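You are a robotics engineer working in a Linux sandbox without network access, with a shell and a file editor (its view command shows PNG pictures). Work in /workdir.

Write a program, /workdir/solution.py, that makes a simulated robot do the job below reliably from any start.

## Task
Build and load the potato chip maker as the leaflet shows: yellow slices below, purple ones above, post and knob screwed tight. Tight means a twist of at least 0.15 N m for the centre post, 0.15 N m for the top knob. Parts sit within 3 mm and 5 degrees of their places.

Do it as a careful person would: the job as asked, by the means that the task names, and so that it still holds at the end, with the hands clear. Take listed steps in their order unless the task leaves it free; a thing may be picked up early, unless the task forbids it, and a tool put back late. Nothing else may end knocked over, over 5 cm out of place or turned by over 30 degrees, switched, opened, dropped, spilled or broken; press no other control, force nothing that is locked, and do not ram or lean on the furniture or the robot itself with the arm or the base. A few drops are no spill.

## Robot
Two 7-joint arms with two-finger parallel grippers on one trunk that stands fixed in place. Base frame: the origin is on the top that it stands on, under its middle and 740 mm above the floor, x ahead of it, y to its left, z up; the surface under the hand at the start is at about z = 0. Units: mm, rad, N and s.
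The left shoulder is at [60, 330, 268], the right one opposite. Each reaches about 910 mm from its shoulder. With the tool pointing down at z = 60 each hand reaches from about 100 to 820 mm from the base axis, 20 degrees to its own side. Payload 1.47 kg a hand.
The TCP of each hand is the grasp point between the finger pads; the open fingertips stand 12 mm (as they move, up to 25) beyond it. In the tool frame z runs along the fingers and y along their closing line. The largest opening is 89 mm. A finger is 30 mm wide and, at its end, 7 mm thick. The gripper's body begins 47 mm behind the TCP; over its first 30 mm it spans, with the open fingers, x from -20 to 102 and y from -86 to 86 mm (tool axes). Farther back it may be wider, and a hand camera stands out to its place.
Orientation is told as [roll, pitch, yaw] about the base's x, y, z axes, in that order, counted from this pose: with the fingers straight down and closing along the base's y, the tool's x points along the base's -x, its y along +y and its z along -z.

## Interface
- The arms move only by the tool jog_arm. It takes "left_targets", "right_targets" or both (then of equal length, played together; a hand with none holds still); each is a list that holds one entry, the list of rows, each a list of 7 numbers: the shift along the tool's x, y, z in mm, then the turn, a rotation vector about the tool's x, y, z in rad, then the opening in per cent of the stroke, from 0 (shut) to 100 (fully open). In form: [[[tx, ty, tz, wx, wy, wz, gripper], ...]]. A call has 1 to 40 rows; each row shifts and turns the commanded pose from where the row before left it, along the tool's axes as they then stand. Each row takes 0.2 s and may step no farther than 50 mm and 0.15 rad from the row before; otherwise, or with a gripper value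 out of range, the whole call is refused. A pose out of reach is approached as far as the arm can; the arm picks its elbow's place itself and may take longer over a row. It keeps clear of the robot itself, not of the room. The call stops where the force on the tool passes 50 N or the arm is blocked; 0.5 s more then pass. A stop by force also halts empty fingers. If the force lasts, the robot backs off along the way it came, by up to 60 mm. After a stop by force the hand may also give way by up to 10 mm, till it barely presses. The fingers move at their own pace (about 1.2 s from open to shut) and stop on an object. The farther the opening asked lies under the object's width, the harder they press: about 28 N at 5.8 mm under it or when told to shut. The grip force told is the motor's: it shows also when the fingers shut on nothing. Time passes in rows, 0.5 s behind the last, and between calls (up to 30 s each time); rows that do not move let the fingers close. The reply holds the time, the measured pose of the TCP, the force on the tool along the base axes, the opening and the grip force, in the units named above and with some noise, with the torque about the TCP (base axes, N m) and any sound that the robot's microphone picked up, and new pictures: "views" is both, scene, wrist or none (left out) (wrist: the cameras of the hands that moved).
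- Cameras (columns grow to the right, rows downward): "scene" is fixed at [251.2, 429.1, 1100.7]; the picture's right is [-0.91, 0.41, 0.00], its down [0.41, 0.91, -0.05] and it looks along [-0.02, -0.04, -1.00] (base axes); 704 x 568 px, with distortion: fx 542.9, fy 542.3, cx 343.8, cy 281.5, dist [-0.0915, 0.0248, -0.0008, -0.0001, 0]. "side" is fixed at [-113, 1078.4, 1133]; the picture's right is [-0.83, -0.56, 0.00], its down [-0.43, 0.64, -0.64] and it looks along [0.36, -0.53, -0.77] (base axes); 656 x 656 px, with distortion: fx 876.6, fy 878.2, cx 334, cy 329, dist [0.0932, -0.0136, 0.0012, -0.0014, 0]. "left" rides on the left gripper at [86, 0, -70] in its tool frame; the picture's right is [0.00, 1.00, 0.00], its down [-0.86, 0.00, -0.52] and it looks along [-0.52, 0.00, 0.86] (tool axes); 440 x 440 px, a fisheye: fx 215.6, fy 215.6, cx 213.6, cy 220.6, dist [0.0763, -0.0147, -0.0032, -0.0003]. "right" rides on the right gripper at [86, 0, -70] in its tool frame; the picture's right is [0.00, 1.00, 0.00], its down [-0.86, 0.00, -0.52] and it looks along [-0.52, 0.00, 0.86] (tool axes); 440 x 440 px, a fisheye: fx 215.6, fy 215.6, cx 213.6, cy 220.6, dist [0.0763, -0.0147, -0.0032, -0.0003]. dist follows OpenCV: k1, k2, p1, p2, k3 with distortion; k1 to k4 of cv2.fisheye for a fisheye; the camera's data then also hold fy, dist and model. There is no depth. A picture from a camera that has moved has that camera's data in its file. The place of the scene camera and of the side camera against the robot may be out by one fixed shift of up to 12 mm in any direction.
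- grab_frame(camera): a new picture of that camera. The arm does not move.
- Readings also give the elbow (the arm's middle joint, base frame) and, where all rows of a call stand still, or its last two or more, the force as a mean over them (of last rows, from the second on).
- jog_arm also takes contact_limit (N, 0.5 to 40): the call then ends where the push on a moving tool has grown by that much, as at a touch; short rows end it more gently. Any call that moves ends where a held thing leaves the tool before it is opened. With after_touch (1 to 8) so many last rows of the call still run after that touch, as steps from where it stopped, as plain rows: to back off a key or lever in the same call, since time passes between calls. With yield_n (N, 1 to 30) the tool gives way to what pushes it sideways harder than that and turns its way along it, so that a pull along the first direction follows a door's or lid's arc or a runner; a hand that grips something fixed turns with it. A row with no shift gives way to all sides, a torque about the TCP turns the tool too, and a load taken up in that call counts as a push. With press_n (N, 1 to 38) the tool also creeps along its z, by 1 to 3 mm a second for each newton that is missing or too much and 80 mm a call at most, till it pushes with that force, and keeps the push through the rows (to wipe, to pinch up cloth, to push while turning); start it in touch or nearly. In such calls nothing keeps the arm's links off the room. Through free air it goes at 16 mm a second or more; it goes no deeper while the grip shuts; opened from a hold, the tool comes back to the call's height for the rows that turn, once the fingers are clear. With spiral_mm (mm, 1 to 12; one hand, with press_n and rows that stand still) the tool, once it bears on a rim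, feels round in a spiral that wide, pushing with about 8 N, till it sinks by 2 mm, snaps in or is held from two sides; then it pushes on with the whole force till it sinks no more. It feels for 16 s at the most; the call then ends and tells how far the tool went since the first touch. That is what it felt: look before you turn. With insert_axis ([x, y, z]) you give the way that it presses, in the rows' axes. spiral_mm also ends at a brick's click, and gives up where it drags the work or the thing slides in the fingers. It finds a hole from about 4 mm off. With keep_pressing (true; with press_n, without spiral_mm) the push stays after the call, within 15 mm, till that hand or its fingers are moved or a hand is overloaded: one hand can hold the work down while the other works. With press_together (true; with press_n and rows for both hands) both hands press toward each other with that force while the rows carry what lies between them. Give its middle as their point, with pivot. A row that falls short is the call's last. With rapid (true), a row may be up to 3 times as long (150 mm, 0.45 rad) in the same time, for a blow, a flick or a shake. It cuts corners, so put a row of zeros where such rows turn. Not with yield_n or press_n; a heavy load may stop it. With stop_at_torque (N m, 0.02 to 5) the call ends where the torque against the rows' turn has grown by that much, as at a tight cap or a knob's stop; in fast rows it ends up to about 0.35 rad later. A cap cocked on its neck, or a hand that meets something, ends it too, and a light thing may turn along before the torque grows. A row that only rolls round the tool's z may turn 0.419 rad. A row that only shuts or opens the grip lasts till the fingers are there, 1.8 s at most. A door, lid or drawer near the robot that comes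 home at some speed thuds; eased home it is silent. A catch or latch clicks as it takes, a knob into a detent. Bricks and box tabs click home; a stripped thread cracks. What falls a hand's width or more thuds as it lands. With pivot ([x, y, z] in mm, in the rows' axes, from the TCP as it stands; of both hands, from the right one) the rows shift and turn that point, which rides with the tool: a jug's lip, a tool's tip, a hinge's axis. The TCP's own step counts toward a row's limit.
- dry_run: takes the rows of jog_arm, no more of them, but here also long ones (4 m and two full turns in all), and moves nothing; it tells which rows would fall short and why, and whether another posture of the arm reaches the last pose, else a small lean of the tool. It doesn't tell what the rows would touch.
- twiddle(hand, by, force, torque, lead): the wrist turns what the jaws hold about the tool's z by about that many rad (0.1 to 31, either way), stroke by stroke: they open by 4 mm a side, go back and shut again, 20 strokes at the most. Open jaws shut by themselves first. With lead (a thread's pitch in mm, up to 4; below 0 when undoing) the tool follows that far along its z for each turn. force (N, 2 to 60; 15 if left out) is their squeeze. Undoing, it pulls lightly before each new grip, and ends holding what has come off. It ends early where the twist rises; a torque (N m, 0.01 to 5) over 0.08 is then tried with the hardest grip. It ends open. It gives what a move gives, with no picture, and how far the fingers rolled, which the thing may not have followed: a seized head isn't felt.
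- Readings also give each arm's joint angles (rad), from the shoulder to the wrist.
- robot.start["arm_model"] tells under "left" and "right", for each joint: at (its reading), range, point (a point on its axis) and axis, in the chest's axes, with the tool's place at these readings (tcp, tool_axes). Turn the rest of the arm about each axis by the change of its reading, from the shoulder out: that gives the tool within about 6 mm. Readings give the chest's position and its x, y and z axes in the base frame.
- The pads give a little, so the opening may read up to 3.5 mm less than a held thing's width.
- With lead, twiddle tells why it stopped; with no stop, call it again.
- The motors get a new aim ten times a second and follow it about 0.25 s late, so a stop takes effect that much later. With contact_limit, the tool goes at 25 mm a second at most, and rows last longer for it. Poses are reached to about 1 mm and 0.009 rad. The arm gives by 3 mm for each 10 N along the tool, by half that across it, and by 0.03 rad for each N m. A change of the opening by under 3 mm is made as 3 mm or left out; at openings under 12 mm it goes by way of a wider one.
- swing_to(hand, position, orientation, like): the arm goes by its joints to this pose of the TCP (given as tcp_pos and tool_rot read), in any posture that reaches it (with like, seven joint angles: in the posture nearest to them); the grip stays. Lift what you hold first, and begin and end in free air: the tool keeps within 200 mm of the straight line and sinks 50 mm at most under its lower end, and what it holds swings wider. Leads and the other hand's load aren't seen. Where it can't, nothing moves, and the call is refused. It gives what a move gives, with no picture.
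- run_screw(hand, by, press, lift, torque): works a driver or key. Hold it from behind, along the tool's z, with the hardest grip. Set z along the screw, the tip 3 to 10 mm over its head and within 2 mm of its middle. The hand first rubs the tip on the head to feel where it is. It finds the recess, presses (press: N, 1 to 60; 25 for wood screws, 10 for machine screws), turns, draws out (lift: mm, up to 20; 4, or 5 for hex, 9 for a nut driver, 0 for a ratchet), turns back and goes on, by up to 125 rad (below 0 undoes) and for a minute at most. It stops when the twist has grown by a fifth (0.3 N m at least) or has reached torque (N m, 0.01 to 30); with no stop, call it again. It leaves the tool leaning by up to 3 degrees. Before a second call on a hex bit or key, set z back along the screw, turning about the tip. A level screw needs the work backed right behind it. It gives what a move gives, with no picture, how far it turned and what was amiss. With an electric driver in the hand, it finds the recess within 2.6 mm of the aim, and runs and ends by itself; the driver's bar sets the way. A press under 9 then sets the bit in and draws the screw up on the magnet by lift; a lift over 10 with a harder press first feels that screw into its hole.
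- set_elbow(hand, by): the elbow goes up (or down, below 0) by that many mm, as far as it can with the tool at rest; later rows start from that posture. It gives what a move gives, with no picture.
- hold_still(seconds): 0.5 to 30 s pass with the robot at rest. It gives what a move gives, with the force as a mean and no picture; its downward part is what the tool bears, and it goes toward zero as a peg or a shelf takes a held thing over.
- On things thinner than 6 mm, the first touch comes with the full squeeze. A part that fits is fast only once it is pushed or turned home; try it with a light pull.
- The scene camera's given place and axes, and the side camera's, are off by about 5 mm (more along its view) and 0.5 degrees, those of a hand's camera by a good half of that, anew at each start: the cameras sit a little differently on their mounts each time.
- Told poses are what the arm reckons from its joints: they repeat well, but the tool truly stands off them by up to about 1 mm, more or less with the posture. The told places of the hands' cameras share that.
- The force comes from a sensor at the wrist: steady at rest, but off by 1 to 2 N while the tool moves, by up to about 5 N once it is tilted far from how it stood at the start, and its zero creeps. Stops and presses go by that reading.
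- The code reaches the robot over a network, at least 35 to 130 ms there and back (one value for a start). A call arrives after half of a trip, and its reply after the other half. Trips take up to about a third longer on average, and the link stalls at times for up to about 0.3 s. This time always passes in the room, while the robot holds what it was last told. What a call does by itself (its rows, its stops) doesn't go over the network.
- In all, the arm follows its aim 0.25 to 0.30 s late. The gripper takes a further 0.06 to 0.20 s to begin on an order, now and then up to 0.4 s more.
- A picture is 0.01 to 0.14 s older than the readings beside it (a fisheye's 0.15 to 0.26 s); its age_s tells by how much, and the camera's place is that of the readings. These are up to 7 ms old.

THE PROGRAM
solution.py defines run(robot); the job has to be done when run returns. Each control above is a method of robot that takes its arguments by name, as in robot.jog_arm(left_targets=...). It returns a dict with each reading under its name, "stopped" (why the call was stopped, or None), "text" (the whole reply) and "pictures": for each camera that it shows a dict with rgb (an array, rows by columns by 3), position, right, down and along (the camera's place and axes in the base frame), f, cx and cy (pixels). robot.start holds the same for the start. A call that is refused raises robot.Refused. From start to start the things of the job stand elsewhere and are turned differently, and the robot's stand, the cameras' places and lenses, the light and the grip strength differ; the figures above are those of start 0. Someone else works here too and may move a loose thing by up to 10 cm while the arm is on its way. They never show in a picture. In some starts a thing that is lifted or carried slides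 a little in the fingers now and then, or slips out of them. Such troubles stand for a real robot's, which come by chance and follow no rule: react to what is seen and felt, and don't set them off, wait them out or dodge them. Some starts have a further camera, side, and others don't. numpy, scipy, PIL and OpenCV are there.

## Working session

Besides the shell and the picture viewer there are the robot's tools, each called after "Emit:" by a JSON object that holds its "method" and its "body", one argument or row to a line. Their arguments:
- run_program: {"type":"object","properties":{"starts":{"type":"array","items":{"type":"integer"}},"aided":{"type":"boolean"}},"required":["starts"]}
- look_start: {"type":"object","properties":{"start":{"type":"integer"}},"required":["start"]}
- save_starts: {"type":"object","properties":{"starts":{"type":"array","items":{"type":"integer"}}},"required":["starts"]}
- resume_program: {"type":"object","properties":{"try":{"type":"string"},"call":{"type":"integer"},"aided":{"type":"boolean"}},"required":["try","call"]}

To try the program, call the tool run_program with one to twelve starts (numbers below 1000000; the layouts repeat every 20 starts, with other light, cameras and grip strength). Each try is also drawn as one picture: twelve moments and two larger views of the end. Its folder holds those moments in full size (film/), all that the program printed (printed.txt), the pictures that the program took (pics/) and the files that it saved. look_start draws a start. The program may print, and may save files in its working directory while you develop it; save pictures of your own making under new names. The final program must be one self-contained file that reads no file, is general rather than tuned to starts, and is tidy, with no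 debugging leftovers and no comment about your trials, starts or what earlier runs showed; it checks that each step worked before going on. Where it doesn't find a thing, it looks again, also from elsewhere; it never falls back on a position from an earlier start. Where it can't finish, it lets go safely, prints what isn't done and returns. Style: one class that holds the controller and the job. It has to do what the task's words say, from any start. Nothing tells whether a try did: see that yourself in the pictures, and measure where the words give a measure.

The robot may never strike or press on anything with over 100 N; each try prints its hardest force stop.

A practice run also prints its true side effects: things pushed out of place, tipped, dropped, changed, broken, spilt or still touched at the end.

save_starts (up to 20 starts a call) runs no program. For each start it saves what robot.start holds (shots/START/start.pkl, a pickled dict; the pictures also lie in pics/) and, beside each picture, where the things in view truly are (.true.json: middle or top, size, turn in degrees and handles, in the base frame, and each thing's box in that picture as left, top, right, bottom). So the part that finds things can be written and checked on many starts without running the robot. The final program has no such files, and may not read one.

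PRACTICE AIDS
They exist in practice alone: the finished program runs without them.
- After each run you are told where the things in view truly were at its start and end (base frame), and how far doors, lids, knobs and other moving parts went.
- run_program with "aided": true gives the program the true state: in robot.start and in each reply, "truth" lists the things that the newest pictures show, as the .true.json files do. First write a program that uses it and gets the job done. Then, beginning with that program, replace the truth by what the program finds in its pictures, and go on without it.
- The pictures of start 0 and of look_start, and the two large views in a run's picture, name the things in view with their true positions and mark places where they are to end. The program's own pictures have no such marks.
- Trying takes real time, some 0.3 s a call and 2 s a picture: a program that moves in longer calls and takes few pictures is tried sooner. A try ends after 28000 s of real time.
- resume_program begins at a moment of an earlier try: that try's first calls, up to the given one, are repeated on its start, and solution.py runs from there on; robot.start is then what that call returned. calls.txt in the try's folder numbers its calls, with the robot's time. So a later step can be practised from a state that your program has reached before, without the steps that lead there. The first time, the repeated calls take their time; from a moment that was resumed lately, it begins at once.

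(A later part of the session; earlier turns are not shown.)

```bash
cd /workdir; sed -n 1,520p solution.py
```

```text
"""Builds and loads the potato chip maker in the order of its leaflet.

Ring onto the dish's stud, six yellow slices, centre post, second ring, knob, six
purple slices. Things are located by fitting their outlines to the hand cameras'
pictures, and each camera is calibrated on the fingers that it sees. A pose is a
pair (position, rotation matrix) in the base frame. Units: mm, rad, N and N m.
"""
import itertools
from collections import Counter, namedtuple
from contextlib import suppress
from functools import partial
from types import SimpleNamespace

import cv2
import numpy as np
from scipy.spatial.transform import Rotation

# The parts. Heights count from a part's foot; a slice's pose is that of its middle.
DISH_R, DISH_RIM, DISH_FLOOR = 95.0, 19.7, 10.0
STUD_R, STUD_H = 4.0, 31.0
RING_R, PLATE_H, HUB_R, HUB_H, BORE_R = 76.0, 3.0, 15.0, 18.0, 4.5
SLOT_AT, SLOT_H, DRAIN_AT, DRAIN_R = 50.0, 16.0, 55.0, 3.8
POST_R, POST_H, KNOB_R, KNOB_H = 13.3, 58.0, 13.8, 27.0
SLICE_R, SLICE_T = 22.0, 3.0
RACK_HALF, RACK_H, RACK_SLICE_Z = (78.7, 133.0), 18.5, 28.0
COLOURS = ("yellow", "purple")
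SIXTH = np.pi / 3

# The robot.
HANDS = ("left", "right")
OTHER = {"left": "right", "right": "left"}
SHOULDER = {"left": np.array([60.0, 330.0, 268.0]), "right": np.array([60.0, -330.0, 268.0])}
STROKE, FINGER_HALF = 88.8, 15.0
PADS = np.array([0.0, 0.0, 15.0])
CAMERA = np.array([100.0, 0.0, -70.0])
PALM = [(x, y, -60) for x in (-20, 40, 102) for y in (-86, 0, 86)]
UP = np.array([0.0, 0.0, 1.0])
DOWN = np.diag([-1.0, 1.0, -1.0])


def name_of(kind):
    return kind + " slice" * (kind in COLOURS)


# ---------------------------------------------------------------- geometry

def wrap(angle, period=2 * np.pi):
    return (angle + period / 2) % period - period / 2


def heading(angle):
    return np.stack([np.cos(angle), np.sin(angle), np.zeros_like(angle)], -1)


def bearing(vector):
    return float(np.arctan2(vector[1], vector[0]))


def flat(vector):
    """The level length of a vector."""
    return float(np.hypot(vector[0], vector[1]))


def unit(vector):
    return vector / np.linalg.norm(vector, axis=-1, keepdims=True)


def at_height(point, z):
    return np.array([point[0], point[1], z], float)


def turned(rotvec):
    return Rotation.from_rotvec(rotvec).as_matrix()


def turn_between(first, second):
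    """The rotation vector, in the first one's axes, that leads to the second."""
    return Rotation.from_matrix(first.T @ second).as_rotvec()


def slant(axis):
    """The angle between a direction and the vertical."""
    return float(np.arctan2(flat(axis), axis[2]))


def compose(first, second):
    return first[0] + first[1] @ second[0], first[1] @ second[1]


def invert(pose):
    return -pose[1].T @ pose[0], pose[1].T


def apply(pose, points):
    return pose[0] + np.asarray(points, float) @ pose[1].T


def raised(pose, by):
    return pose[0] + by * UP, pose[1]


def backed(pose, by):
    """A tool pose drawn back along its fingers."""
    return pose[0] - by * pose[1][:, 2], pose[1]


def upright(point, yaw=0.0):
    return np.asarray(point, float), turned(yaw * UP)


def spun(pose, by):
    """A pose turned about its own z."""
    return pose[0], pose[1] @ turned(by * UP)


def tool_axes(yaw, lean=0.0):
    """Fingers down with the camera looking along yaw; lean raises the camera's side."""
    return Rotation.from_euler("ZY", [yaw, lean]).as_matrix() @ DOWN


def closing_along(across, lean=0.0):
    """Fingers as nearly down as goes when they close along a direction, then leant."""
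    ahead = unit(np.cross(UP, across))
    return np.array([ahead, across, np.cross(ahead, across)]).T @ turned([0, lean, 0])


def tip_length(width):
    """How far the fingertips stand beyond the TCP at this opening."""
    return float(np.sqrt(54.7 ** 2 - (35 - (STROKE - width) / 2) ** 2) - 29.4)


def joint_angles(model, chest, poses):
    """An arm's elbow-up joint angles for tool poses; NaN for those out of its reach."""
    at, axes, points = (np.array(model[key], float) for key in ("at", "axis", "point"))
    targets, rotations = (np.array(column) for column in zip(*poses))
    out = targets - chest - points[0]
    azimuth = np.arctan2(out[:, 1], out[:, 0])
    roll = wrap(np.arctan2(rotations[:, 1, 0], rotations[:, 0, 0]) - azimuth)
    angles = np.tile([0, 0, 0, 2.2, 0, 0.9, 0], (len(poses), 1))
    angles[:, 0], angles[:, 6] = azimuth * axes[0, 2], -roll * axes[0, 2]
    for _ in range(40):
        frame, origin, lines = np.tile(np.eye(3), (len(poses), 1, 1)), np.tile(chest, (len(poses), 1)), []
        for joint in range(7):
            axis, point = frame @ axes[joint], frame @ points[joint] + origin
            frame = turned(axis * (angles[:, [joint]] - at[joint])) @ frame
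            origin = point - frame @ points[joint]
            lines.append((axis * (joint != 2), point))
        tcp = frame @ np.array(model["tcp"]) + origin
        turns = Rotation.from_matrix(rotations @ np.array(model["tool_axes"]) @ frame.swapaxes(1, 2)).as_rotvec()
        miss = np.hstack([(targets - tcp) / 200, turns])
        slopes = np.stack([np.hstack([np.cross(axis, tcp - point) / 200, axis]) for axis, point in lines], 1)
        steps = np.linalg.solve(slopes @ slopes.swapaxes(1, 2) + 0.003 * np.eye(7), slopes @ miss[..., None])[..., 0]
        angles += steps / np.maximum(1, np.abs(steps).max(1, keepdims=True) / 0.25)
    return np.where(np.abs(miss).max(1, keepdims=True) < 0.005, angles, np.nan)


# ---------------------------------------------------------------- cameras

def told_pose(picture):
    axes = np.array([picture["right"], picture["down"], picture["along"]], float).T
    return np.array(picture["position"], float), Rotation.from_matrix(axes).as_matrix()


def make_view(picture, pose):
    """A picture with its camera's pose and, per pixel, how much of each tint it has."""
    rgb = cv2.GaussianBlur(np.asarray(picture["rgb"], np.float32), (0, 0), 0.7)
    r, g, b = np.moveaxis(rgb, 2, 0)
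    total = r + g + b + 30
    tints = {"blue": np.minimum((b - r) / total, 0.08),
             "teal": (g - r - np.maximum(b - g, 0)) / total,
             "purple": (np.minimum(r, b) - g) / total,
             "yellow": (np.minimum(r, g) - b) / total,
             "dark": -0.2 * np.log(total)}
    green = (2 * g - r - b) / total  # wood is yellowish too, but less green than a slice
    tints["lemon"] = np.minimum(tints["yellow"], 1.4 * (green - np.median(green[total > total.mean()])))
    view = SimpleNamespace(
        rgb=rgb, tints=tints, pose=pose, fisheye=picture.get("model") == "fisheye",
        focal=np.array([picture["f"], picture.get("fy", picture["f"])], float),
        centre=np.array([picture["cx"], picture["cy"]], float),
        dist=np.append(picture.get("dist", []), np.zeros(5))[:5],
        free=np.zeros(total.shape, np.uint8))
    view.free[3:-3, 3:-3] = 1
    if view.fisheye:
        rows, columns = np.indices(total.shape)
        view.free[np.hypot(columns - view.centre[0], rows - view.centre[1]) > 1.14 * view.focal[0]] = 0
    return view


def project(view, points):
    local = (np.asarray(points, float) - view.pose[0]) @ view.pose[1]
    k = view.dist
    if view.fisheye:
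        radius = np.hypot(local[..., 0], local[..., 1]) + 1e-9
        angle = np.arctan2(radius, local[..., 2])
        square = np.minimum(angle, 1.5) ** 2
        scale = angle * (1 + square * (k[0] + square * (k[1] + square * (k[2] + square * k[3])))) / radius
    else:
        depth = np.maximum(local[..., 2], 1.0)
        square = np.minimum((local[..., 0] ** 2 + local[..., 1] ** 2) / depth ** 2, 1.5)
        scale = (1 + square * (k[0] + square * (k[1] + square * k[4]))) / depth
    return local[..., :2] * scale[..., None] * view.focal + view.centre


def sample(image, pixels):
    """The image's values at a table of pixel positions; zero outside it."""
    pixels = np.ascontiguousarray(pixels, np.float32)
    return cv2.remap(image, pixels, None, cv2.INTER_LINEAR)


def in_sight(view, points):
    return sample(view.free, project(view, points)[None])[0] > 0


def tinted(view, tint):
    """How surely each pixel has a tint, from 0 to 1."""
    return np.clip(view.tints[tint] / 0.05 - 0.5, 0, 1) * view.free


def paint(view, mask, points, value):
    """Fills the picture of a convex body into a mask."""
    pixels = np.clip(project(view, points), -2000, 2000)
    hull = cv2.convexHull(np.round(pixels * 8).astype(np.int32))
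    cv2.fillConvexPoly(mask, hull, value, shift=3)


def hide_hand(view, tool, width):
    """Marks the pixels that the camera's own gripper covers."""
    inner, tip = width / 2, tip_length(width) - 1
    finger = [(x, inner + y, z) for x in (-16, 16) for y in (-0.7, 8.5) for z in (tip, -50)]
    knuckle = [(x, inner + y, z) for x in (-13, 13) for y in (0, 16) for z in (tip - 14, -50)]
    links = [(x, y, z) for x in (-19, 19)
             for y, z in ((inner, tip - 36), (inner + 20, tip - 34), (inner + 62, -45), (max(inner - 12, 0), -55))]
    for side in (1, -1):
        for body in (finger, knuckle, links):
            paint(view, view.free, apply(tool, np.array(body) * [1, side, 1]), 0)
    for y in range(-90, 90, 15):
        paint(view, view.free, apply(tool, [(38, y + dy, z) for dy in (0, 15) for z in (-50, -80)]), 0)


def level_map(view, centre, half, step):
    """A level grid of points round a centre, and where the picture shows them."""
    ticks = np.arange(-half, half + step / 2, step)
    points = centre + np.stack([*np.meshgrid(ticks, ticks), np.zeros((len(ticks),) * 2)], -1)
    return points, project(view, points)


# ---------------------------------------------------------------- outlines
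# An outline is a list of curves (points, tangents, tint) in the thing's own frame, as
# seen from an eye. The inside lies left of the tangent and has more of the tint.

def circle(centre, radius, count):
    angles = np.arange(count) * 2 * np.pi / count
    return np.asarray(centre, float) + radius * heading(angles), heading(angles + np.pi / 2)


def line(start, end, count):
    along = np.subtract(end, start) / np.linalg.norm(np.subtract(end, start))
    return np.linspace(start, end, count), np.tile(along, (count, 1))


def cylinder(radius, low, high):
    return np.vstack([circle([0, 0, z], radius, 48)[0] for z in (low, high)])


def sheet(half_x, half_y, z):
    """Points all over a level rectangle."""
    ticks = [np.linspace(-half, half, int(half / 1.5)) for half in (half_x, half_y)]
    return np.array([(x, y, z) for x, y in itertools.product(*ticks)])


def swollen(body, by):
    return np.vstack([body + by * step for step in (*np.eye(3), *-np.eye(3))])


def silhouette(body, eye, spacing=1.5):
    """The rim of a convex body, given by its corners."""
    ahead = body.mean(0) - eye
    across = np.cross(ahead, np.eye(3)[np.argmin(np.abs(ahead))])
    basis = np.array([across, np.cross(across, ahead), ahead])
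    local = (body - eye) @ (basis / np.linalg.norm(basis, axis=1, keepdims=True)).T
    order = cv2.convexHull((1000 * local[:, :2] / local[:, 2:]).astype(np.float32), returnPoints=False)[:, 0]
    corners = body[np.append(order, order[0])]
    sides = np.diff(corners, axis=0)
    lengths = np.linalg.norm(sides, axis=1)
    ends = np.cumsum(lengths)
    marks = np.arange(spacing / 2, ends[-1], spacing)
    index = np.searchsorted(ends, marks)
    tangents = sides[index] / lengths[index, None]
    return corners[index + 1] - tangents * (ends[index] - marks)[:, None], tangents


def facing(curve, eye):
    """For a level curve: how far its outer side faces the eye, from -1 to 1."""
    sight = eye - curve[0]
    return (np.cross(curve[1], UP) * sight).sum(1) / np.linalg.norm(sight, axis=1)


def part_of(curve, keep, tint=None):
    return curve[0][keep], curve[1][keep], tint


RACK_BODY = np.array([[x * RACK_HALF[0], y * RACK_HALF[1], z]
                      for z in (0, RACK_H) for x, y in ((1, 1), (-1, 1), (-1, -1), (1, -1))])
RACK_SLOTS = [upright([x, 44.0 * (k - 2.5), RACK_SLICE_Z]) for x in (-40, 40) for k in range(6)]
RING_SLOTS = [upright(SLOT_AT * heading(k * SIXTH) + (PLATE_H + SLICE_R) * UP, k * SIXTH) for k in range(6)]


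def placed(outline, pose):
    """The outline of a thing that has a pose within another's frame."""
    return lambda eye: [(apply(pose, points), tangents @ pose[1].T, tint)
                        for points, tangents, tint in outline(apply(invert(pose), eye))]


def finger_outline(_eye):
    inner = STROKE / 2
    edges = [line([15, inner + 3, 10], [15, inner + 6, 10], 6),
             line([15, inner + 7.45, 8], [15, inner + 7.45, -2], 10),
             line([-10, inner, 10.25], [10, inner, 10.25], 14),
             line([-14.4, inner, -18], [-14.4, inner, 5], 14)]
    mirror = np.array([1, -1, 1])
    return [(p, -t, "dark") for p, t in edges] + [(p * mirror, t * mirror, "dark") for p, t in edges]


def dish_outline(eye, covers=()):
    """The dish's rim, without what ring-wide things hide at the heights in covers."""
    rim = circle([0, 0, DISH_RIM], DISH_R + 0.15, 160)
    keep = np.ones(160, bool)
    for z in covers:
        crossing = rim[0] + (eye - rim[0]) * (z - DISH_RIM) / (eye[2] - DISH_RIM)
        keep &= np.hypot(crossing[:, 0], crossing[:, 1]) > RING_R + 3
    return [part_of(rim, keep, "blue")]


def slit_outline(eye, top):
    """The dark mouth of an empty slot, if the eye looks into it."""
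    sides = (1, -1) if abs(eye[1]) < 0.45 * (eye[2] - top) else ()
    return [(*line([17 * side, 1.9 * side, top], [-17 * side, 1.9 * side, top], 12), "dark") for side in sides]


def spokes_outline(eye, filled=(), colour=None):
    """What shows how a ring is turned: its drain holes, its empty slots and its slices."""
    curves = []
    for k, slot in enumerate(RING_SLOTS):
        drain = circle(DRAIN_AT * heading((k + 0.5) * SIXTH) + PLATE_H * UP, DRAIN_R, 14)
        curves.append(part_of(drain, facing(drain, eye) > -0.15))
        curves += placed(slotted_outline(colour) if k in filled else partial(slit_outline, top=-12.5), slot)(eye)
    return curves


def ring_outline(eye, filled=(), colour=None, hub=True):
    rim = circle([0, 0, PLATE_H], RING_R, 150)
    curves = [part_of(rim, facing(rim, eye) < 0.15),
              part_of((rim[0] - PLATE_H * UP, rim[1]), facing(rim, eye) >= 0.15)]
    return curves + [(*circle([0, 0, HUB_H], HUB_R, 40), None)] * hub + spokes_outline(eye, filled, colour)


def rack_outline(eye, stock=()):
    """The rack's rim and, where its stock is known, its slices and empty slots."""
    curves = [(*silhouette(RACK_BODY, eye, 5.0), "blue")]
    for k, slot in enumerate(RACK_SLOTS if stock else []):
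        curves += placed(slotted_outline(stock[k]) if k in stock else partial(slit_outline, top=-10.0), slot)(eye)
    return curves


SLICE_BODY = cylinder(SLICE_R, -SLICE_T / 2, SLICE_T / 2)[:, [0, 2, 1]]
SOLIDS = {"post": ("teal", [cylinder(POST_R, 0.4, POST_H - 0.4), cylinder(STUD_R, POST_H, POST_H + STUD_H - 1.5)]),
          "knob": ("teal", [cylinder(KNOB_R, 0.4, KNOB_H - 0.4)]),
          "yellow": ("lemon", [SLICE_BODY]),
          "purple": ("purple", [SLICE_BODY])}


def solid_outline(kind):
    tint, bodies = SOLIDS[kind]

    def outline(eye):
        rims = [silhouette(body, eye) for body in bodies]
        sights = [(points - eye) / np.linalg.norm(points - eye, axis=1, keepdims=True) for points, _ in rims]
        keeps = [np.abs((sight * tangents).sum(1)) < 0.96 for sight, (_, tangents) in zip(sights, rims)]
        for sight, keep in zip(sights[1:], keeps[1:]):
            keep &= (sight @ np.cross(sights[0], rims[0][1]).T).max(1) > 0.004
        return [part_of(rim, keep, tint) for rim, keep in zip(rims, keeps)]

    return outline


def slotted_outline(colour):
    """The part of a slice that stands out of its slot."""
    def outline(eye):
        rim = silhouette(SLICE_BODY, eye, 2.5)
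        return [part_of(rim, rim[0][:, 2] > -6, colour)]

    return outline


# ---------------------------------------------------------------- fitting

def nearest_edges(view, pixels, normals, tint, reach):
    """How far along each normal the likeliest edge lies, and whether there is one."""
    steps = np.arange(-reach - 2, reach + 2.1, 0.5)
    probes = pixels[:, None] + steps[None, :, None] * normals[:, None]
    colours = sample(view.rgb, probes)
    slope = np.linalg.norm(colours[:, 4:-2] - colours[:, 2:-4], axis=2)
    worth = np.sqrt(slope / (colours[:, 3:-3].sum(2) + 60))
    if tint:
        amount = sample(view.tints[tint], probes)
        drop = amount[:, :-6] - amount[:, 6:]
        worth *= np.clip(drop / np.maximum(0.8 * drop.max(1, keepdims=True), 0.06), 0, 1)
    worth *= sample(view.free, probes)[:, 3:-3]
    before, here, after = slope[:, :-2], slope[:, 1:-1], slope[:, 2:]
    worth = worth[:, 1:-1] * (here >= before) * (here > after)
    steps = steps[4:-4]
    best = np.arange(len(pixels)), np.argmax(worth * np.exp(-0.5 * (steps / reach) ** 2), 1)
    bend = np.minimum(before[best] - 2 * here[best] + after[best], -1e-6)
    return steps[best[1]] + 0.25 * (before[best] - after[best]) / bend, worth[best] > 0.1


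def match_edges(view, outline, pose, reach):
    """The outline's points in sight, each with its normal and the edge found for it."""
    matches, total = [], 0
    for points, tangents, tint in outline(apply(invert(pose), view.pose[0])):
        total += len(points)
        if len(points) == 0 or not (seen := in_sight(view, apply(pose, points))).any():
            continue
        pixels = project(view, apply(pose, points[seen]))
        along = project(view, apply(pose, points[seen] + 0.01 * tangents[seen])) - pixels
        normals = along[:, ::-1] * [-1, 1] / (np.linalg.norm(along, axis=1, keepdims=True) + 1e-12)
        offsets, found = nearest_edges(view, pixels, normals, tint, reach)
        matches.append((points[seen], normals, pixels + (offsets * found)[:, None] * normals, found))
    return [np.concatenate(column) for column in zip(*matches)], total


def fit(views, outline, pose, spread, reaches=(6, 4, 2.5, 2)):
    """Moves a pose until its outline lies on the pictures' edges.

    spread is how unsure the pose is, along and about its own axes. The result holds
    the pose, the share of the outline in sight, and the share of that which matches.
    """
    spread = np.asarray(spread, float)
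    change = np.zeros(6)

    def moved(by):
        return compose(pose, (by[:3] * spread[:3], turned(by[3:] * spread[3:])))

    def misses(by):
        return np.concatenate([((project(view, apply(moved(by), points)) - edges) * normals).sum(1)
                               for view, points, normals, edges, _ in matches])

    for reach in reaches:
        results = [match_edges(view, outline, moved(change), reach) for view in views]
        matches = [(view, *match) for view, (match, _) in zip(views, results) if match]
        if not matches:
            return SimpleNamespace(pose=pose, seen=0.0, match=0.0)
        found = np.concatenate([match[-1] for match in matches])
        miss = misses(change)
        slopes = np.stack([(misses(change + nudge) - miss) / 1e-3 for nudge in 1e-3 * np.eye(6)], 1)
        for softness in (1.0, 0.5, 0.3, 0.25):
            weighted = slopes.T * found / (1 + (miss / (softness * reach)) ** 2)
            change = change - np.linalg.solve(weighted @ slopes + 2 * np.eye(6), weighted @ miss + 2 * change)
            miss = misses(change)
    return SimpleNamespace(pose=moved(change), seen=len(found) / sum(total for _, total in results),
                           match=float(np.mean(found & (np.abs(miss) < 1.0))))


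def fit_fingers(view, tool):
    """Where the open fingers truly stand in a hand camera's picture."""
    points, tangents = (np.vstack(column) for column in list(zip(*finger_outline(None)))[:2])
    along = project(view, apply(tool, points + 0.01 * tangents)) - project(view, apply(tool, points))
    normals = along[:, ::-1] * [-1, 1] / np.linalg.norm(along, axis=1, keepdims=True)
    shifts = np.mgrid[-9:10, -9:10, -20:21:2].reshape(3, -1).T @ view.pose[1].T
    pixels = project(view, apply(tool, points) + shifts[:, None])
    contrast = sample(view.tints["dark"], pixels - 2 * normals) - sample(view.tints["dark"], pixels + 2 * normals)
    shift = shifts[np.argmax(np.minimum(contrast, 0.15).sum(1))]
    return fit([view], finger_outline, (tool[0] + shift, tool[1]), [5, 5, 5, 0.008, 0.008, 0.008], (3, 2, 2))


def best(fits):
    return max(fits, key=lambda one: one.match)


def best_first(fits, seen, match):
    """The good enough fits in the order of their merit, one for each place."""
    fits = sorted((one for one in fits if one.seen > seen and one.match > match),
                  key=lambda one: -one.match - 0.1 * one.seen)
    return [one for k, one in enumerate(fits) if all(flat(one.pose[0] - other.pose[0]) > 25 for other in fits[:k])]


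def peaks(score, points, count, apart):
    """The points with the highest scores that lie some cells apart."""
    score, found = score.copy(), []
    for _ in range(count):
        row, column = np.unravel_index(np.argmax(score), score.shape)
        found.append(points[row, column])
        cv2.circle(score, (int(column), int(row)), apart, -1e9, -1)
    return found


def circle_votes(view, image, centre, half, step, radius, soft):
    """How well a level circle fits the image's edges at each place round a centre."""
    points, pixels = level_map(view, centre, half + RING_R + 20, step)
    top = cv2.GaussianBlur(sample(image, pixels), (0, 0), 0.9)
    slope = cv2.Sobel(top, -1, 1, 0) + 1j * cv2.Sobel(top, -1, 0, 1)
    slope *= cv2.erode(sample(view.free, pixels), np.ones((5, 5)))
    field = slope ** 2 / (np.abs(slope) ** 2 + soft ** 2)
    size = int(radius / step) + 3
    y, x = np.mgrid[-size:size + 1, -size:size + 1]
    kernel = np.exp(-0.5 * ((np.hypot(x, y) - radius / step) / 0.8) ** 2 + 2j * np.arctan2(y, x))
    kernel /= np.abs(kernel).sum()
    votes = sum(cv2.filter2D(part(field).astype(np.float32), -1, part(kernel).astype(np.float32),
                             borderType=cv2.BORDER_CONSTANT) for part in (np.real, np.imag))
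    return np.where(np.abs(points - centre).max(2) <= half, votes, -1).astype(np.float32), points


def find_dish(view, outline, near, half):
    votes, points = circle_votes(view, view.tints["blue"], at_height(near, DISH_RIM), half, 3.0, DISH_R, 0.15)
    fits = [fit([view], outline, upright(at_height(point, 0)), [9, 9, 1, 0, 0, 0], (8, 4, 2.5, 2))
            for point in peaks(votes, points, 3, 4)]
    return best_first(fits, 0.25, 0.5)


def slot_bearing(view, foot):
```

```bash
cd /workdir; sed -n 520,1050p solution.py
```

```text
def slot_bearing(view, foot):
    """The direction of a level ring's slots, from the edges that run outward."""
    angles = np.radians(np.arange(360.0))
    pixels = project(view, foot + (SLOT_H - 3) * UP + np.arange(32, 69, 2.0)[:, None, None] * heading(angles))
    dark = sample(view.tints["dark"], pixels)
    free = cv2.erode(sample(view.free, pixels), np.ones((1, 5)))
    edges = np.minimum(np.abs(np.roll(dark, 1, 1) - np.roll(dark, -1, 1)), 0.04) * free
    profile = edges.reshape(-1, 60).sum(0) / (free.reshape(-1, 60).sum(0) + 1e-6)
    return float(np.angle((profile * np.exp(6j * angles[:60])).sum()) / 6)


def find_rings(views, near, half, tilt=0.0):
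    """The rings with their foot about as high as near, level within about tilt; the best match first."""
    votes = 0
    for radius, height, weight in ((RING_R, PLATE_H - 1, 1.0), (HUB_R, HUB_H, 0.6), (BORE_R, HUB_H, 0.3)):
        more, points = circle_votes(views[0], views[0].tints["dark"], near + height * UP, half, 2.0, radius, 0.04)
        votes = votes + weight * more
    rings, spread = [], [4, 4, 1 + 40 * tilt, tilt, tilt, 0.06]
    for point in peaks(votes, points, 6, 3):
        foot = at_height(point, near[2])
        yaw = slot_bearing(views[0], foot)
        reaches = (10, 8, 6, 4, 3, 2) if tilt else (4, 3, 2, 2)
        rings.append(best(fit(views, ring_outline, upright(foot, yaw + off), spread, reaches)
                          for off in (-0.06, 0, 0.06)))
    return best_first(rings, 0.4, 0.66)


def fit_ring(view, pose, spread, hub=True, **slices):
    """Fits a ring that is about at a pose, however it has turned on its axis."""
    whole, spokes = partial(ring_outline, hub=hub, **slices), partial(spokes_outline, **slices)
    pose = fit([view], whole, pose, spread, (8, 5, 3, 2)).pose
    turns = [fit([view], spokes, spun(pose, turn), [0, 0, 0, 0, 0, 0.05], (3, 2))
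             for turn in wrap(np.arange(15) * SIXTH / 15, SIXTH)]
    if best(turns).match > turns[0].match + 0.12:
        pose = best(turns).pose
    return fit([view], whole, pose, spread, (3, 2, 2))


def find_standing(view, kind, near, half):
    """The post or the knob, standing with its foot about as high as near."""
    radius, height = (POST_R, POST_H) if kind == "post" else (KNOB_R, KNOB_H)
    teal, score = tinted(view, "teal"), 0
    for z in np.linspace(0, height, 4):
        points, pixels = level_map(view, near + z * UP, half, 2.0)
        score = score + cv2.GaussianBlur(sample(teal, pixels), (0, 0), radius / 4) / 4
    if score.max() < 0.4:
        return []
    fits = [fit([view], solid_outline(kind), upright(at_height(point, near[2])), [6, 6, 0.3, 0, 0, 0], (8, 4, 2.5, 2))
            for point in peaks(score, points, 3, 30)]
    return best_first(fits, 0.5, 0.8)


def overlap(view, mask, body):
    """The area that a body's picture shares with a mask, and the area of both together close by."""
    inside = np.zeros_like(view.free)
    paint(view, inside, body, 1)
    inside *= view.free
    return np.array([(inside * mask).sum(), (np.maximum(inside, mask) * cv2.dilate(inside, np.ones((11, 11)))).sum()])


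def find_fallen(views, kind, near, half):
    """A slice, post or knob in any pose, from views of it from several sides."""
    tint, bodies = SOLIDS[kind]
    masks = [tinted(view, tint) for view in views]
    blobs = [np.sqrt(cv2.GaussianBlur(mask, (0, 0), 6)) for mask in masks]
    scores, levels = [], []
    for z in range(2, 135, 4):
        maps = [level_map(view, at_height(near, z), half, 3.0) for view in views]
        scores.append(np.mean([sample(blob, pixels) for blob, (_, pixels) in zip(blobs, maps)], 0))
        levels.append(maps[0][0])
    points = np.take_along_axis(np.array(levels), np.argmax(scores, 0)[None, ..., None], 0)[0]
    if kind in ("post", "knob"):
        spread, attitudes = [6, 6, 6, 0.2, 0.2, 0], [(0, 0)] + [(yaw, 90) for yaw in range(0, 360, 15)]
    else:
        spread = [6, 6, 6, 0.3, 0, 0.3]
        attitudes = [(0, 90)] + [(yaw, tip) for tip in (62, 35, 10) for yaw in range(tip, 360 + tip, 45)]
    outline, fits = solid_outline(kind), []
    for point in peaks(np.max(scores, 0), points, 5, 8):
        starts = [(point - axes @ bodies[0].mean(0), axes)
                  for axes in Rotation.from_euler("ZX", attitudes, degrees=True).as_matrix()]
        rough = best(fit(views, outline, start, spread, (8, 5, 3)) for start in starts)
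        one = fit(views, outline, rough.pose, spread, (4, 3, 2))
        shared, joint = sum(overlap(view, mask, apply(one.pose, bodies[0])) for view, mask in zip(views, masks))
        one.match = (one.match + 2 * shared / (joint + 1)) / 3
        fits.append(one)
    fits = best_first(fits, 0.3, 0.43)
    if kind == "knob":
        for one in fits:
            flipped = compose(one.pose, (KNOB_H * UP, DOWN))
            one.pose = max(one.pose, flipped, key=lambda pose: sum(bore_shown(view, pose) for view in views))
    return fits


def bore_shown(view, foot):
    """Above zero if an end of the knob shows a bore, below zero if it is plain, zero if it is hidden."""
    if unit(apply(invert(foot), view.pose[0]))[2] > -0.2 or not in_sight(view, [foot[0]])[0]:
        return 0.0
    inner, outer = sample(view.tints["dark"], project(view, apply(foot, [circle(0, r, 12)[0] for r in (2, 9)])))
    return float(inner.mean() - np.median(outer)) - 0.03


def find_rack(view, near, half):
    step, orders = 5.0, ((1, 0), (0, 1))
    points, pixels = level_map(view, at_height(near, RACK_H), half + 160, step)
    free = cv2.erode(sample(view.free, pixels).astype(np.float32), np.ones((5, 5)))
    top = cv2.GaussianBlur(sample(np.minimum(view.tints["blue"], 0.03), pixels), (0, 0), 1.0)
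    slopes = [np.clip(cv2.Sobel(top, -1, *order), -0.3, 0.3) * free for order in orders]
    guesses = []
    for yaw in np.radians(np.arange(0, 180, 4.0)):
        shape, corners = np.zeros((71, 71), np.float32), apply(upright([0, 0, 0], yaw), RACK_BODY[:4])[:, :2]
        cv2.fillConvexPoly(shape, np.round((corners / step + 35) * 8).astype(np.int32), 1, shift=3)
        score = sum(cv2.filter2D(slope, -1, cv2.Sobel(shape, -1, *order), borderType=cv2.BORDER_CONSTANT)
                    for slope, order in zip(slopes, orders))
        score[np.abs(points - near)[..., :2].max(2) > half] = 0
        guesses.append((float(score.max()), upright(at_height(peaks(score, points, 1, 1)[0], 0), yaw)))
    guesses.sort(key=lambda guess: -guess[0])
    fits = [fit([view], rack_outline, pose, [8, 8, 1, 0, 0, 0.06], (9, 5, 3, 2)) for _, pose in guesses[:3]]
    return best_first(fits, 0.5, 0.7)


def held_middle(view, tool, middle, colour):
    """Where the middle of a slice is that shows edge-on between the fingers, and may have slid down."""
    sights = middle - np.arange(-1.5, 12, 0.25)[:, None] * UP - view.pose[0]
    half = np.arcsin(SLICE_R / np.linalg.norm(sights, axis=1))
    score = 0
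    for side, tint in ((1, colour), (-1, "dark")):
        rays = [Rotation.from_rotvec(np.outer(side * (half + out), tool[1][:, 1])).apply(sights)
                for out in (-0.006, 0.006)]
        inside, outside = sample(view.tints[tint], project(view, view.pose[0] + np.array(rays)))
        score = score + inside - outside
    return view.pose[0] + sights[np.argmax(score)]


def slices_in(view, rack):
    """The colours of the slices that seem to stand in the rack, by their slots' numbers."""
    ground = project(view, apply(rack, line([0, -110, RACK_H], [0, 110, RACK_H], 23)[0]))[None]
    spots = np.array([[[x, y, z] for x in (-10, -5, 0, 5, 10) for z in (-2, 3, 8)] for y in (-2, -1, 0, 1, 2)])
    stock = {}
    for k, slot in enumerate(RACK_SLOTS):
        pixels = project(view, apply(compose(rack, slot), spots))
        more = {tint: np.median(sample(view.tints[tint], pixels), 1).max() - np.median(sample(view.tints[tint], ground))
                for tint in COLOURS}
        if max(more.values()) > 0.03 and sample(view.free, pixels).mean() > 0.5:
            stock[k] = max(more, key=more.get)
    return stock


def slice_lean(view, slot, colour):
    """How far the slice in a ring's slot leans, seen edge-on; None if there is none."""
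    leans = np.radians(np.arange(-11, 11.1, 0.5))
    arc = np.radians(np.arange(-35, 16, 5))
    crest = SLICE_R * np.stack([np.sin(arc), 0 * arc, np.cos(arc)], 1)
    points = crest + np.multiply.outer(np.outer(leans, crest[:, 2] + 19), [0, 1, 0])
    at = {y: sample(view.tints[colour], project(view, apply(slot, points + [0, y, 0]))) for y in (0, -4, 4, -9, 9)}
    score = np.median(at[0] - np.maximum.reduce([np.minimum(at[-4], at[4]), at[-9], at[9]]), 1)
    strong = leans[score > 0.6 * score.max()]
    return float(strong.min() + strong.max()) / 2 if score.max() > 0.035 else None


# ---------------------------------------------------------------- the job

RING_Z = (DISH_FLOOR, DISH_FLOOR + HUB_H + POST_H)
SEAT_Z = {"post": RING_Z[0] + HUB_H, "knob": RING_Z[1] + HUB_H}
PITCH = {"post": 3.0, "knob": 1.25}
THREAD = {"post": 9.0, "knob": 7.5}
TIGHT = 0.22
KNOB_AIM = 0.8    # how far the knob is aimed beyond the upper ring's middle, as the camera sees it
KNOB_DRAG = 0.05  # how far the knob takes the upper ring along as it is tightened

TRAVEL_Z = 200.0
MEETING = np.array([380.0, 180.0, 310.0])
HOME = {"left": (np.array([270.0, 330.0, 250.0]), tool_axes(-np.pi / 2)),
        "right": (np.array([440.0, -330.0, 270.0]), tool_axes(np.pi / 2))}
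TUCKED = {hand: (np.array([270.0, SHOULDER[hand][1], 280.0]), HOME[hand][1]) for hand in HANDS}
LOOKOUTS = np.arange(-480.0, 481, 160)  # along the worktop, from the dish
ALL_ROUND = np.arange(12) * SIXTH / 2
NUDGES = [np.zeros(3), *(1.3 * heading(np.array([0, 3, 1, 4, 2, 5]) * SIXTH)), *(2.5 * heading(ALL_ROUND[1::2]))]

# How things are held from above. The fingertips go beyond the height "at" of the thing,
# where there is room for that; leans (degrees) are tried where an upright tool cannot reach.
Grip = namedtuple("Grip", "width opening at beyond room hover turns leans")
LEANS = (0, -7, 7, -14, 14, -20, 20)
SLICE_GRIP = Grip(SLICE_T, 18.0, 0.0, -4.0, 7.0, 45.0, (0, np.pi), (0, -10, 10, -20, 20, 30, 40))
GRIPS = {"ring": Grip(2 * HUB_R, 34.5, 13.0, 5.0, 7.5, 50.0, ALL_ROUND[1::2], LEANS),
         "post": Grip(2 * POST_R, 46.0, 45.0, 12.0, 12.0, 80.0, ALL_ROUND, LEANS),
         "knob": Grip(2 * KNOB_R, 44.0, 15.0, 11.0, 11.0, 50.0, ALL_ROUND, LEANS),
         "yellow": SLICE_GRIP, "purple": SLICE_GRIP}


def grasps(kind, pose, leans=None):
    """The tool poses in which the fingers hold a thing by its top."""
    grip, found = GRIPS[kind], []
    for lean in np.radians(leans or grip.leans):
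        beyond = min(grip.beyond, (grip.room - FINGER_HALF * abs(np.sin(lean))) / np.cos(lean))
        for turn in grip.turns:
            axes = tool_axes(turn, lean)
            found.append(compose(pose, (grip.at * UP + (beyond - tip_length(grip.width)) * axes[:, 2], axes)))
    return found


def fallen_grasps(kind, pose):
    """Ways to pick up a fallen thing: its pose with z to its free side, the tool's pose, the width gripped."""
    def posed(across, free):
        return pose[0], np.array([across, np.cross(free, across), free]).T

    found, leans = [], (0, -0.25, 0.25)
    if kind not in COLOURS:
        spots = {"post": [(12, 1), (POST_H + 4, 1), (POST_H + 4, -1)], "knob": [(-5, 1)]}[kind]
        across, width = unit(np.cross(UP, pose[1][:, 2])), GRIPS[kind].width
        thing = posed(np.cross(across, pose[1][:, 2]), pose[1][:, 2])
        tools = [(apply(pose, z * UP), closing_along(side * across, lean)) for z, side in spots for lean in leans]
        return [(thing, backed(tool, tip_length(width) - 4), width) for tool in tools]
    normal = pose[1][:, 1]
    if abs(normal[2]) < 0.6:
        level = unit(np.cross(normal, UP))
        thing = posed(level, np.cross(level, normal))
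        found += [(thing, tool, SLICE_T) for tool in grasps(kind, thing)]
    elif abs(normal[2]) > 0.94:  # it lies flat, where only level fingertips catch its rim
        normal, leans = UP, (0,)
    for yaw in bearing(normal) + np.arange(24) * SIXTH / 4:
        across = unit(np.cross(normal, np.cross(heading(yaw), normal)) + 1e-6 * UP)
        for axes in (closing_along(across, lean) for lean in leans if abs(across[2]) < 0.2):
            free = np.cross(across, normal)
            thing = posed(across, free * np.copysign(1, free @ axes @ [-0.2, 0, 1]))
            tools = [compose((pose[0], axes), upright([x, 0, -tip_length(2 * SLICE_R)])) for x in (0, -5, 5, -9, 9)]
            found += [(thing, tool, 2 * SLICE_R) for tool in tools]
    return found


def covers_top(thing, tool):
    """Whether the fingers hold a lying post where they leave no room for the other hand."""
    return apply(invert(thing), apply(tool, PADS))[2] > POST_H / 2


def in_the_way(tool, opening, points):
    """How many of some points the gripper would meet on its way to a pose."""
    x, y, z = apply(invert(tool), points).T
    behind, aside = tip_length(opening) - z, np.abs(y) - opening / 2
    thickness = np.interp(behind, [12, 14, 34, 60], [8, 16, 20, 62])
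    fingers = (np.abs(x) < FINGER_HALF + 1) & (behind > 0) & (aside > -3) & (aside < thickness)
    return np.count_nonzero(fingers | (z < -45) & (np.abs(x - 41) < 66) & (np.abs(y) < 90))


class ChipMaker:
    """The controller of both arms, and the job. A step that does not work raises RuntimeError."""

    def __init__(self, robot):
        self.robot = robot
        self.state = robot.start
        self.opening = {hand: STROKE for hand in HANDS}
        self.mount = {}                 # each hand camera's pose on its tool
        self.barred = {hand: [] for hand in HANDS}  # the postures that a swing did not get to
        self.parked = set()
        self.held = None
        self.known = {}                 # the poses of the things that were seen
        self.lost = {}                  # where things went missing
        self.clearing = None            # a free place, where a ring has been taken away
        self.spent = []                 # the grasps that have not got hold of a fallen thing
        self.stock = {}                 # the colours in the rack's slots
        self.rings = []                 # how the rings on the dish are turned
        self.filled = [set(), set()]    # the filled slots of the lower and the upper ring
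        self.gaps = {}                  # how far the post and the knob have still to go on their threads
        self.failures = Counter()       # those of the present step, by the number of slices in place

    @property
    def tries(self):
        """How often the present step has failed at the point where it now is."""
        return self.failures[sum(map(len, self.filled))]

    # ------------------------------------------------------------ moving

    def tool(self, hand):
        turn = Rotation.from_euler("xyz", self.state[hand + "_tool_rot"]).as_matrix()
        return np.array(self.state[hand + "_tcp_pos"], float), turn @ DOWN

    def width(self, hand):
        return float(self.state[hand + "_width"])

    def jog(self, hand, steps, views="none", **options):
        """Plays rows of six numbers; tells why they were stopped, if they were."""
        rows = [[*map(float, step), min(100.0, 100 * float(self.opening[hand]) / STROKE)] for step in steps]
        for first in range(0, len(rows), 40):
            self.state = self.robot.jog_arm(**{hand + "_targets": [rows[first:first + 40]]}, views=views, **options)
            if self.state["stopped"]:
                break
        self.check_hold()
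        return self.state["stopped"]

    def steps(self, hand, pose, stride):
        """The rows that lead straight to a pose."""
        position, axes = self.tool(hand)
        shift, turn = pose[0] - position, turn_between(axes, pose[1])
        count = int(max(np.linalg.norm(shift) / stride, np.linalg.norm(turn) / 0.145)) + 1
        return [[*shift @ axes @ turned(turn * k / count) / count, *turn / count] for k in range(count)]

    def move(self, hand, pose, stride=45.0):
        """Moves straight through free air."""
        if stopped := self.jog(hand, self.steps(hand, pose, stride)):
            raise RuntimeError(stopped)
        if np.linalg.norm(self.tool(hand)[0] - pose[0]) > 12:
            raise RuntimeError(f"the {hand} arm fell short")

    def settle(self, hand, pose):
        """Goes to a pose, and again while the pads stand off it, above all sideways."""
        for _ in range(4):
            here = self.tool(hand)
            miss = (apply(here, PADS) - apply(pose, PADS)) @ pose[1] / [0.5, 0.4, 1.0]
            if np.linalg.norm(miss) < 1 and np.linalg.norm(turn_between(here[1], pose[1])) < 0.012:
                return
            self.move(hand, pose, 20.0)

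    def feel(self, hand, pose, force, stride=4.0):
        """Goes gently to a pose; tells how far above it the tool came to rest."""
        self.jog(hand, self.steps(hand, pose, stride), contact_limit=force)
        return float(self.tool(hand)[0][2] - pose[0][2])

    def lower(self, hand, pose, force, stride):
        """Like feel, but goes on straight down as long as a touch proves to be a mere graze."""
        left = self.feel(hand, pose, force, stride)
        sunk = np.inf
        while left > 2 and sunk > 1:
            sunk = left - self.feel(hand, (at_height(self.tool(hand)[0], pose[0][2]), pose[1]), force, 1.0)
            left -= sunk
        return left

    def rise(self, hand, by):
        self.move(hand, raised(self.tool(hand), by), 15.0)

    def set_fingers(self, hand, opening):
        self.opening[hand] = opening
        self.jog(hand, np.zeros((2, 6)))

    def postures(self, hand, poses):
        return joint_angles(self.robot.start["arm_model"][hand], np.array(self.state["chest position"], float), poses)

    def swing(self, hand, pose):
        """Goes by the joints, so that the arm arrives with its elbow up."""
        posture = self.postures(hand, [pose])[0]
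        if np.isnan(posture).any():
            raise RuntimeError(f"the {hand} arm cannot reach")
        try:
            self.state = self.robot.swing_to(hand=hand, position=pose[0].tolist(), like=posture.tolist(),
                                             orientation=Rotation.from_matrix(pose[1] @ DOWN).as_euler("xyz").tolist())
            trouble = self.state["stopped"]
        except self.robot.Refused as refusal:
            trouble = str(refusal)
        self.check_hold()
        if trouble:
            self.barred[hand].append(posture)
            raise RuntimeError(trouble)

    def travel(self, hand, goal):
        """Lifts, swings across above everything on the worktop, and lowers."""
        start = self.tool(hand)
        if flat(goal[0] - start[0]) > 15 or np.linalg.norm(turn_between(start[1], goal[1])) > 0.2:
            if start[0][2] < TRAVEL_Z - 5:
                self.move(hand, (at_height(start[0], TRAVEL_Z), start[1]))
            self.swing(hand, (at_height(goal[0], max(goal[0][2], TRAVEL_Z)), goal[1]))
        if np.linalg.norm(goal[0] - self.tool(hand)[0]) > 3:
            self.move(hand, goal)

    def park(self, hand):
        """Draws an arm back from under the shelf, and lifts it out of the other one's way."""
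        if hand not in self.parked:
            self.travel(hand, HOME[hand])
            self.swing(hand, TUCKED[hand])
            self.parked.add(hand)
            self.swing(hand, raised(TUCKED[hand], 250))

    def unpark(self, hand):
        if hand in self.parked:
            self.swing(hand, TUCKED[hand])
            self.swing(hand, HOME[hand])
            self.parked.discard(hand)

    def go(self, hand, goal):
        """Takes a hand to a pose, with the other arm out of the way."""
        self.park(OTHER[hand])
        self.unpark(hand)
        self.travel(hand, goal)

    def elbow_room(self, hand, postures):
        """How far the elbow stays from the wall, which is beside the right shoulder if the work is far to the left."""
        if hand == "left":
            return np.full(len(postures), np.inf)
        wall = 150 + (max(240 - self.known["dish"][0][1], 0) if "dish" in self.known else 0)
        turn, behind = postures[:, 0], -298 * np.sin(postures[:, 1] + 0.18)
        return wall - 45 - 85 * np.cos(turn) - behind * np.sin(turn)

    def strain(self, hand, poses):
        """How awkward each tool pose is for an arm; infinite where it is out of reach or has no room."""
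        def clearance(points, arm):
            return np.array([min(map(flat, apply(pose, points) - SHOULDER[arm])) for pose in poses])

        above = [(at_height(position, max(position[2], TRAVEL_Z)), axes) for position, axes in poses]
        low, high = np.split(self.postures(hand, [*poses, *above]), 2)
        lean = np.array([slant(-axes[:, 2]) for _, axes in poses])
        own, other, room = clearance(PALM, hand), clearance([PADS, CAMERA], OTHER[hand]), self.elbow_room(hand, high)
        excess = [5 * (low[:, 3] - 3.0), 2 * (1.3 - high[:, 3]), (85 - own) / 5, (280 - other) / 50, (30 - room) / 10]
        excess += [12 * (np.abs(high - posture).max(1) < 0.3) for posture in self.barred[hand]]
        limits = [other > 150, room > 10, low[:, 3] < 3.11, high[:, 3] > 0.8, low[:, 5] > 0.2, np.abs(low[:, 6]) < 2.85]
        return np.where(np.all(limits, 0), 6 * lean + 0.2 * low[:, 6] ** 2 + np.maximum(excess, 0).sum(0), np.inf)

    def easiest(self, poses, hands=HANDS, extra=lambda hand: 0):
        """The hand, and the number of the tool pose, with the least strain and extra cost."""
        costs = np.array([self.strain(hand, poses) + extra(hand) for hand in hands])
        if not np.isfinite(costs.min()):
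            raise RuntimeError("the place is out of reach")
        which, index = np.unravel_index(np.argmin(costs), costs.shape)
        return hands[which], index

    # ------------------------------------------------------------ seeing

    def picture(self, hand):
        self.jog(hand, np.zeros((1, 6)), views="wrist")
        return self.state["pictures"][hand]

    def calibrate(self, hand):
        """Finds from the open fingers where the camera sits on the hand."""
        if self.tries:
            self.travel(hand, (HOME[hand][0], tool_axes(np.pi / 2 - self.tries * np.pi / 5)))
        picture = self.picture(hand)
        told = told_pose(picture)
        fingers = fit_fingers(make_view(picture, told), self.tool(hand))
        if fingers.match < 0.85 - 0.1 * self.tries:
            raise RuntimeError(f"the {hand} camera does not show its fingers well")
        self.mount[hand] = compose(invert(fingers.pose), told)

    def look(self, hand):
        picture, tool = self.picture(hand), self.tool(hand)
        view = make_view(picture, compose(tool, self.mount[hand]))
        hide_hand(view, tool, self.width(hand))
        return view

    def overlook(self, point, ahead, hands=HANDS):
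        """A view from a point, or from so far ahead of it; at 75 the camera is straight above it."""
        poses = [(point + ahead * heading(yaw), tool_axes(yaw)) for yaw in ALL_ROUND + 0.2 * self.tries]
        hand, index = self.easiest(poses, hands, lambda one: 0.7 * (one in self.parked))
        self.opening[hand] = STROKE
        self.go(hand, poses[index])
        return self.look(hand)

    def outline(self, kind):
        if kind == "rack":
            return partial(rack_outline, stock=self.stock)
        if kind == "dish":
            return partial(dish_outline, covers=RING_Z[1:len(self.rings)])
        return ring_outline if kind == "ring" else solid_outline(kind)

    def detect(self, view, kind, near, half):
        """The things of a kind that stand on their own in a square round a point."""
        if kind == "dish":
            return find_dish(view, self.outline(kind), near, half)
        if kind == "rack":
            return find_rack(view, near, half)
        near = at_height(near, 3.0)
        fits = find_rings([view], near, half) if kind == "ring" else find_standing(view, kind, near, half)
        return [one for one in fits if "dish" in self.known and flat(one.pose[0] - self.known["dish"][0]) > DISH_R]

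    def search(self, kind):
        """Looks over the worktop, from one place after another, until the thing is seen."""
        middle = 140 if kind == "dish" else self.place("dish")[0][1]
        first = middle + {"dish": 0, "rack": 300}.get(kind, -450)
        for y in sorted(middle + LOOKOUTS + 15 * self.tries, key=lambda y: abs(y - first)):
            lookouts = [(np.array([340.0, y, 240.0]), tool_axes(yaw)) for yaw in (np.pi, np.pi / 2, -np.pi / 2)]
            try:
                hand, index = self.easiest(lookouts, (self.held.hand,) if self.held else HANDS,
                                           lambda one: np.array([0, 3, 3]) + (one in self.parked))
            except RuntimeError:
                continue
            if not self.held:
                self.opening[hand] = STROKE
            self.go(hand, lookouts[index])
            view = self.look(hand)
            for other in ("dish", "rack", "ring", "post", "knob"):
                if other not in self.known and (fits := self.detect(view, other, np.array([330.0, y, 0]), 340)):
                    self.known[other] = fits[0].pose
            if kind in self.known:
                return
        self.lost[kind] = np.array([330.0, first, 0])
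        raise RuntimeError(f"the {kind} is nowhere to be seen")

    def place(self, kind):
            self.search(kind)
        return self.known[kind]

    def confirm(self, views, kind):
        """Refines a thing's pose; tells whether it still stands where it was thought to."""
        before = self.known.pop(kind)
        if kind in ("dish", "rack"):
            before = at_height(before[0], 0), before[1]
        spread = {"dish": [0.3, 0, 0, 0], "rack": [0.7, 0, 0, 0.03], "ring": [2, 0.004, 0.004, 0.04]}
        seen = fit(views, self.outline(kind), before, [4, 4, *spread.get(kind, [2, 0, 0, 0])], (8, 5, 3, 2))
        if seen.seen < 0.2 or seen.match < (0.5 if kind == "rack" else 0.6):
            fits = self.detect(views[-1], kind, before[0], 130)
            if not fits:
                raise RuntimeError(f"the {kind} is not where it was")
            seen = min(fits, key=lambda one: flat(one.pose[0] - before[0]))
            if kind == "rack" and seen.pose[1][:, 0] @ before[1][:, 0] < 0:
                seen.pose = spun(seen.pose, np.pi)
        self.known[kind] = seen.pose
        return flat(seen.pose[0] - before[0]) < 8 and np.linalg.norm(turn_between(before[1], seen.pose[1])) < 0.1

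    def on_axis(self, height, yaw=0.0):
        """An upright pose on the dish's axis."""
        return upright(at_height(self.place("dish")[0], height), yaw)

    def slot(self, tier, k):
        return compose(self.on_axis(RING_Z[tier], self.rings[tier]), RING_SLOTS[k])

    def see_ring(self, view):
        """Refines where the dish is, and how the uppermost ring on it is turned."""
        tier = len(self.rings) - 1
        seen = fit_ring(view, self.on_axis(RING_Z[tier], self.rings[tier]), [3, 3, 0.3, 0.002, 0.002, 0.05],
                        hub=tier >= len(self.gaps), filled=self.filled[tier], colour=COLOURS[tier])
        if seen.match < 0.4:
            del self.known["dish"]
            raise RuntimeError("the ring is not where it was put")
        self.known["dish"] = upright(at_height(seen.pose[0], 0))
        self.rings[tier] = bearing(seen.pose[1][:, 0])

    def survey_ring(self, tier):
        """Sees which slots of a ring are filled; gives those whose slices lean."""
        view = self.overlook(self.on_axis(RING_Z[tier] + 135)[0], 75)
        self.see_ring(view)
        leans = {k: slice_lean(view, self.slot(tier, k), COLOURS[tier]) for k in range(6)}
        self.filled[tier] = {k for k, lean in leans.items() if lean is not None}
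        return [k for k in self.filled[tier] if abs(leans[k]) > 0.05]

    def survey_rack(self):
```

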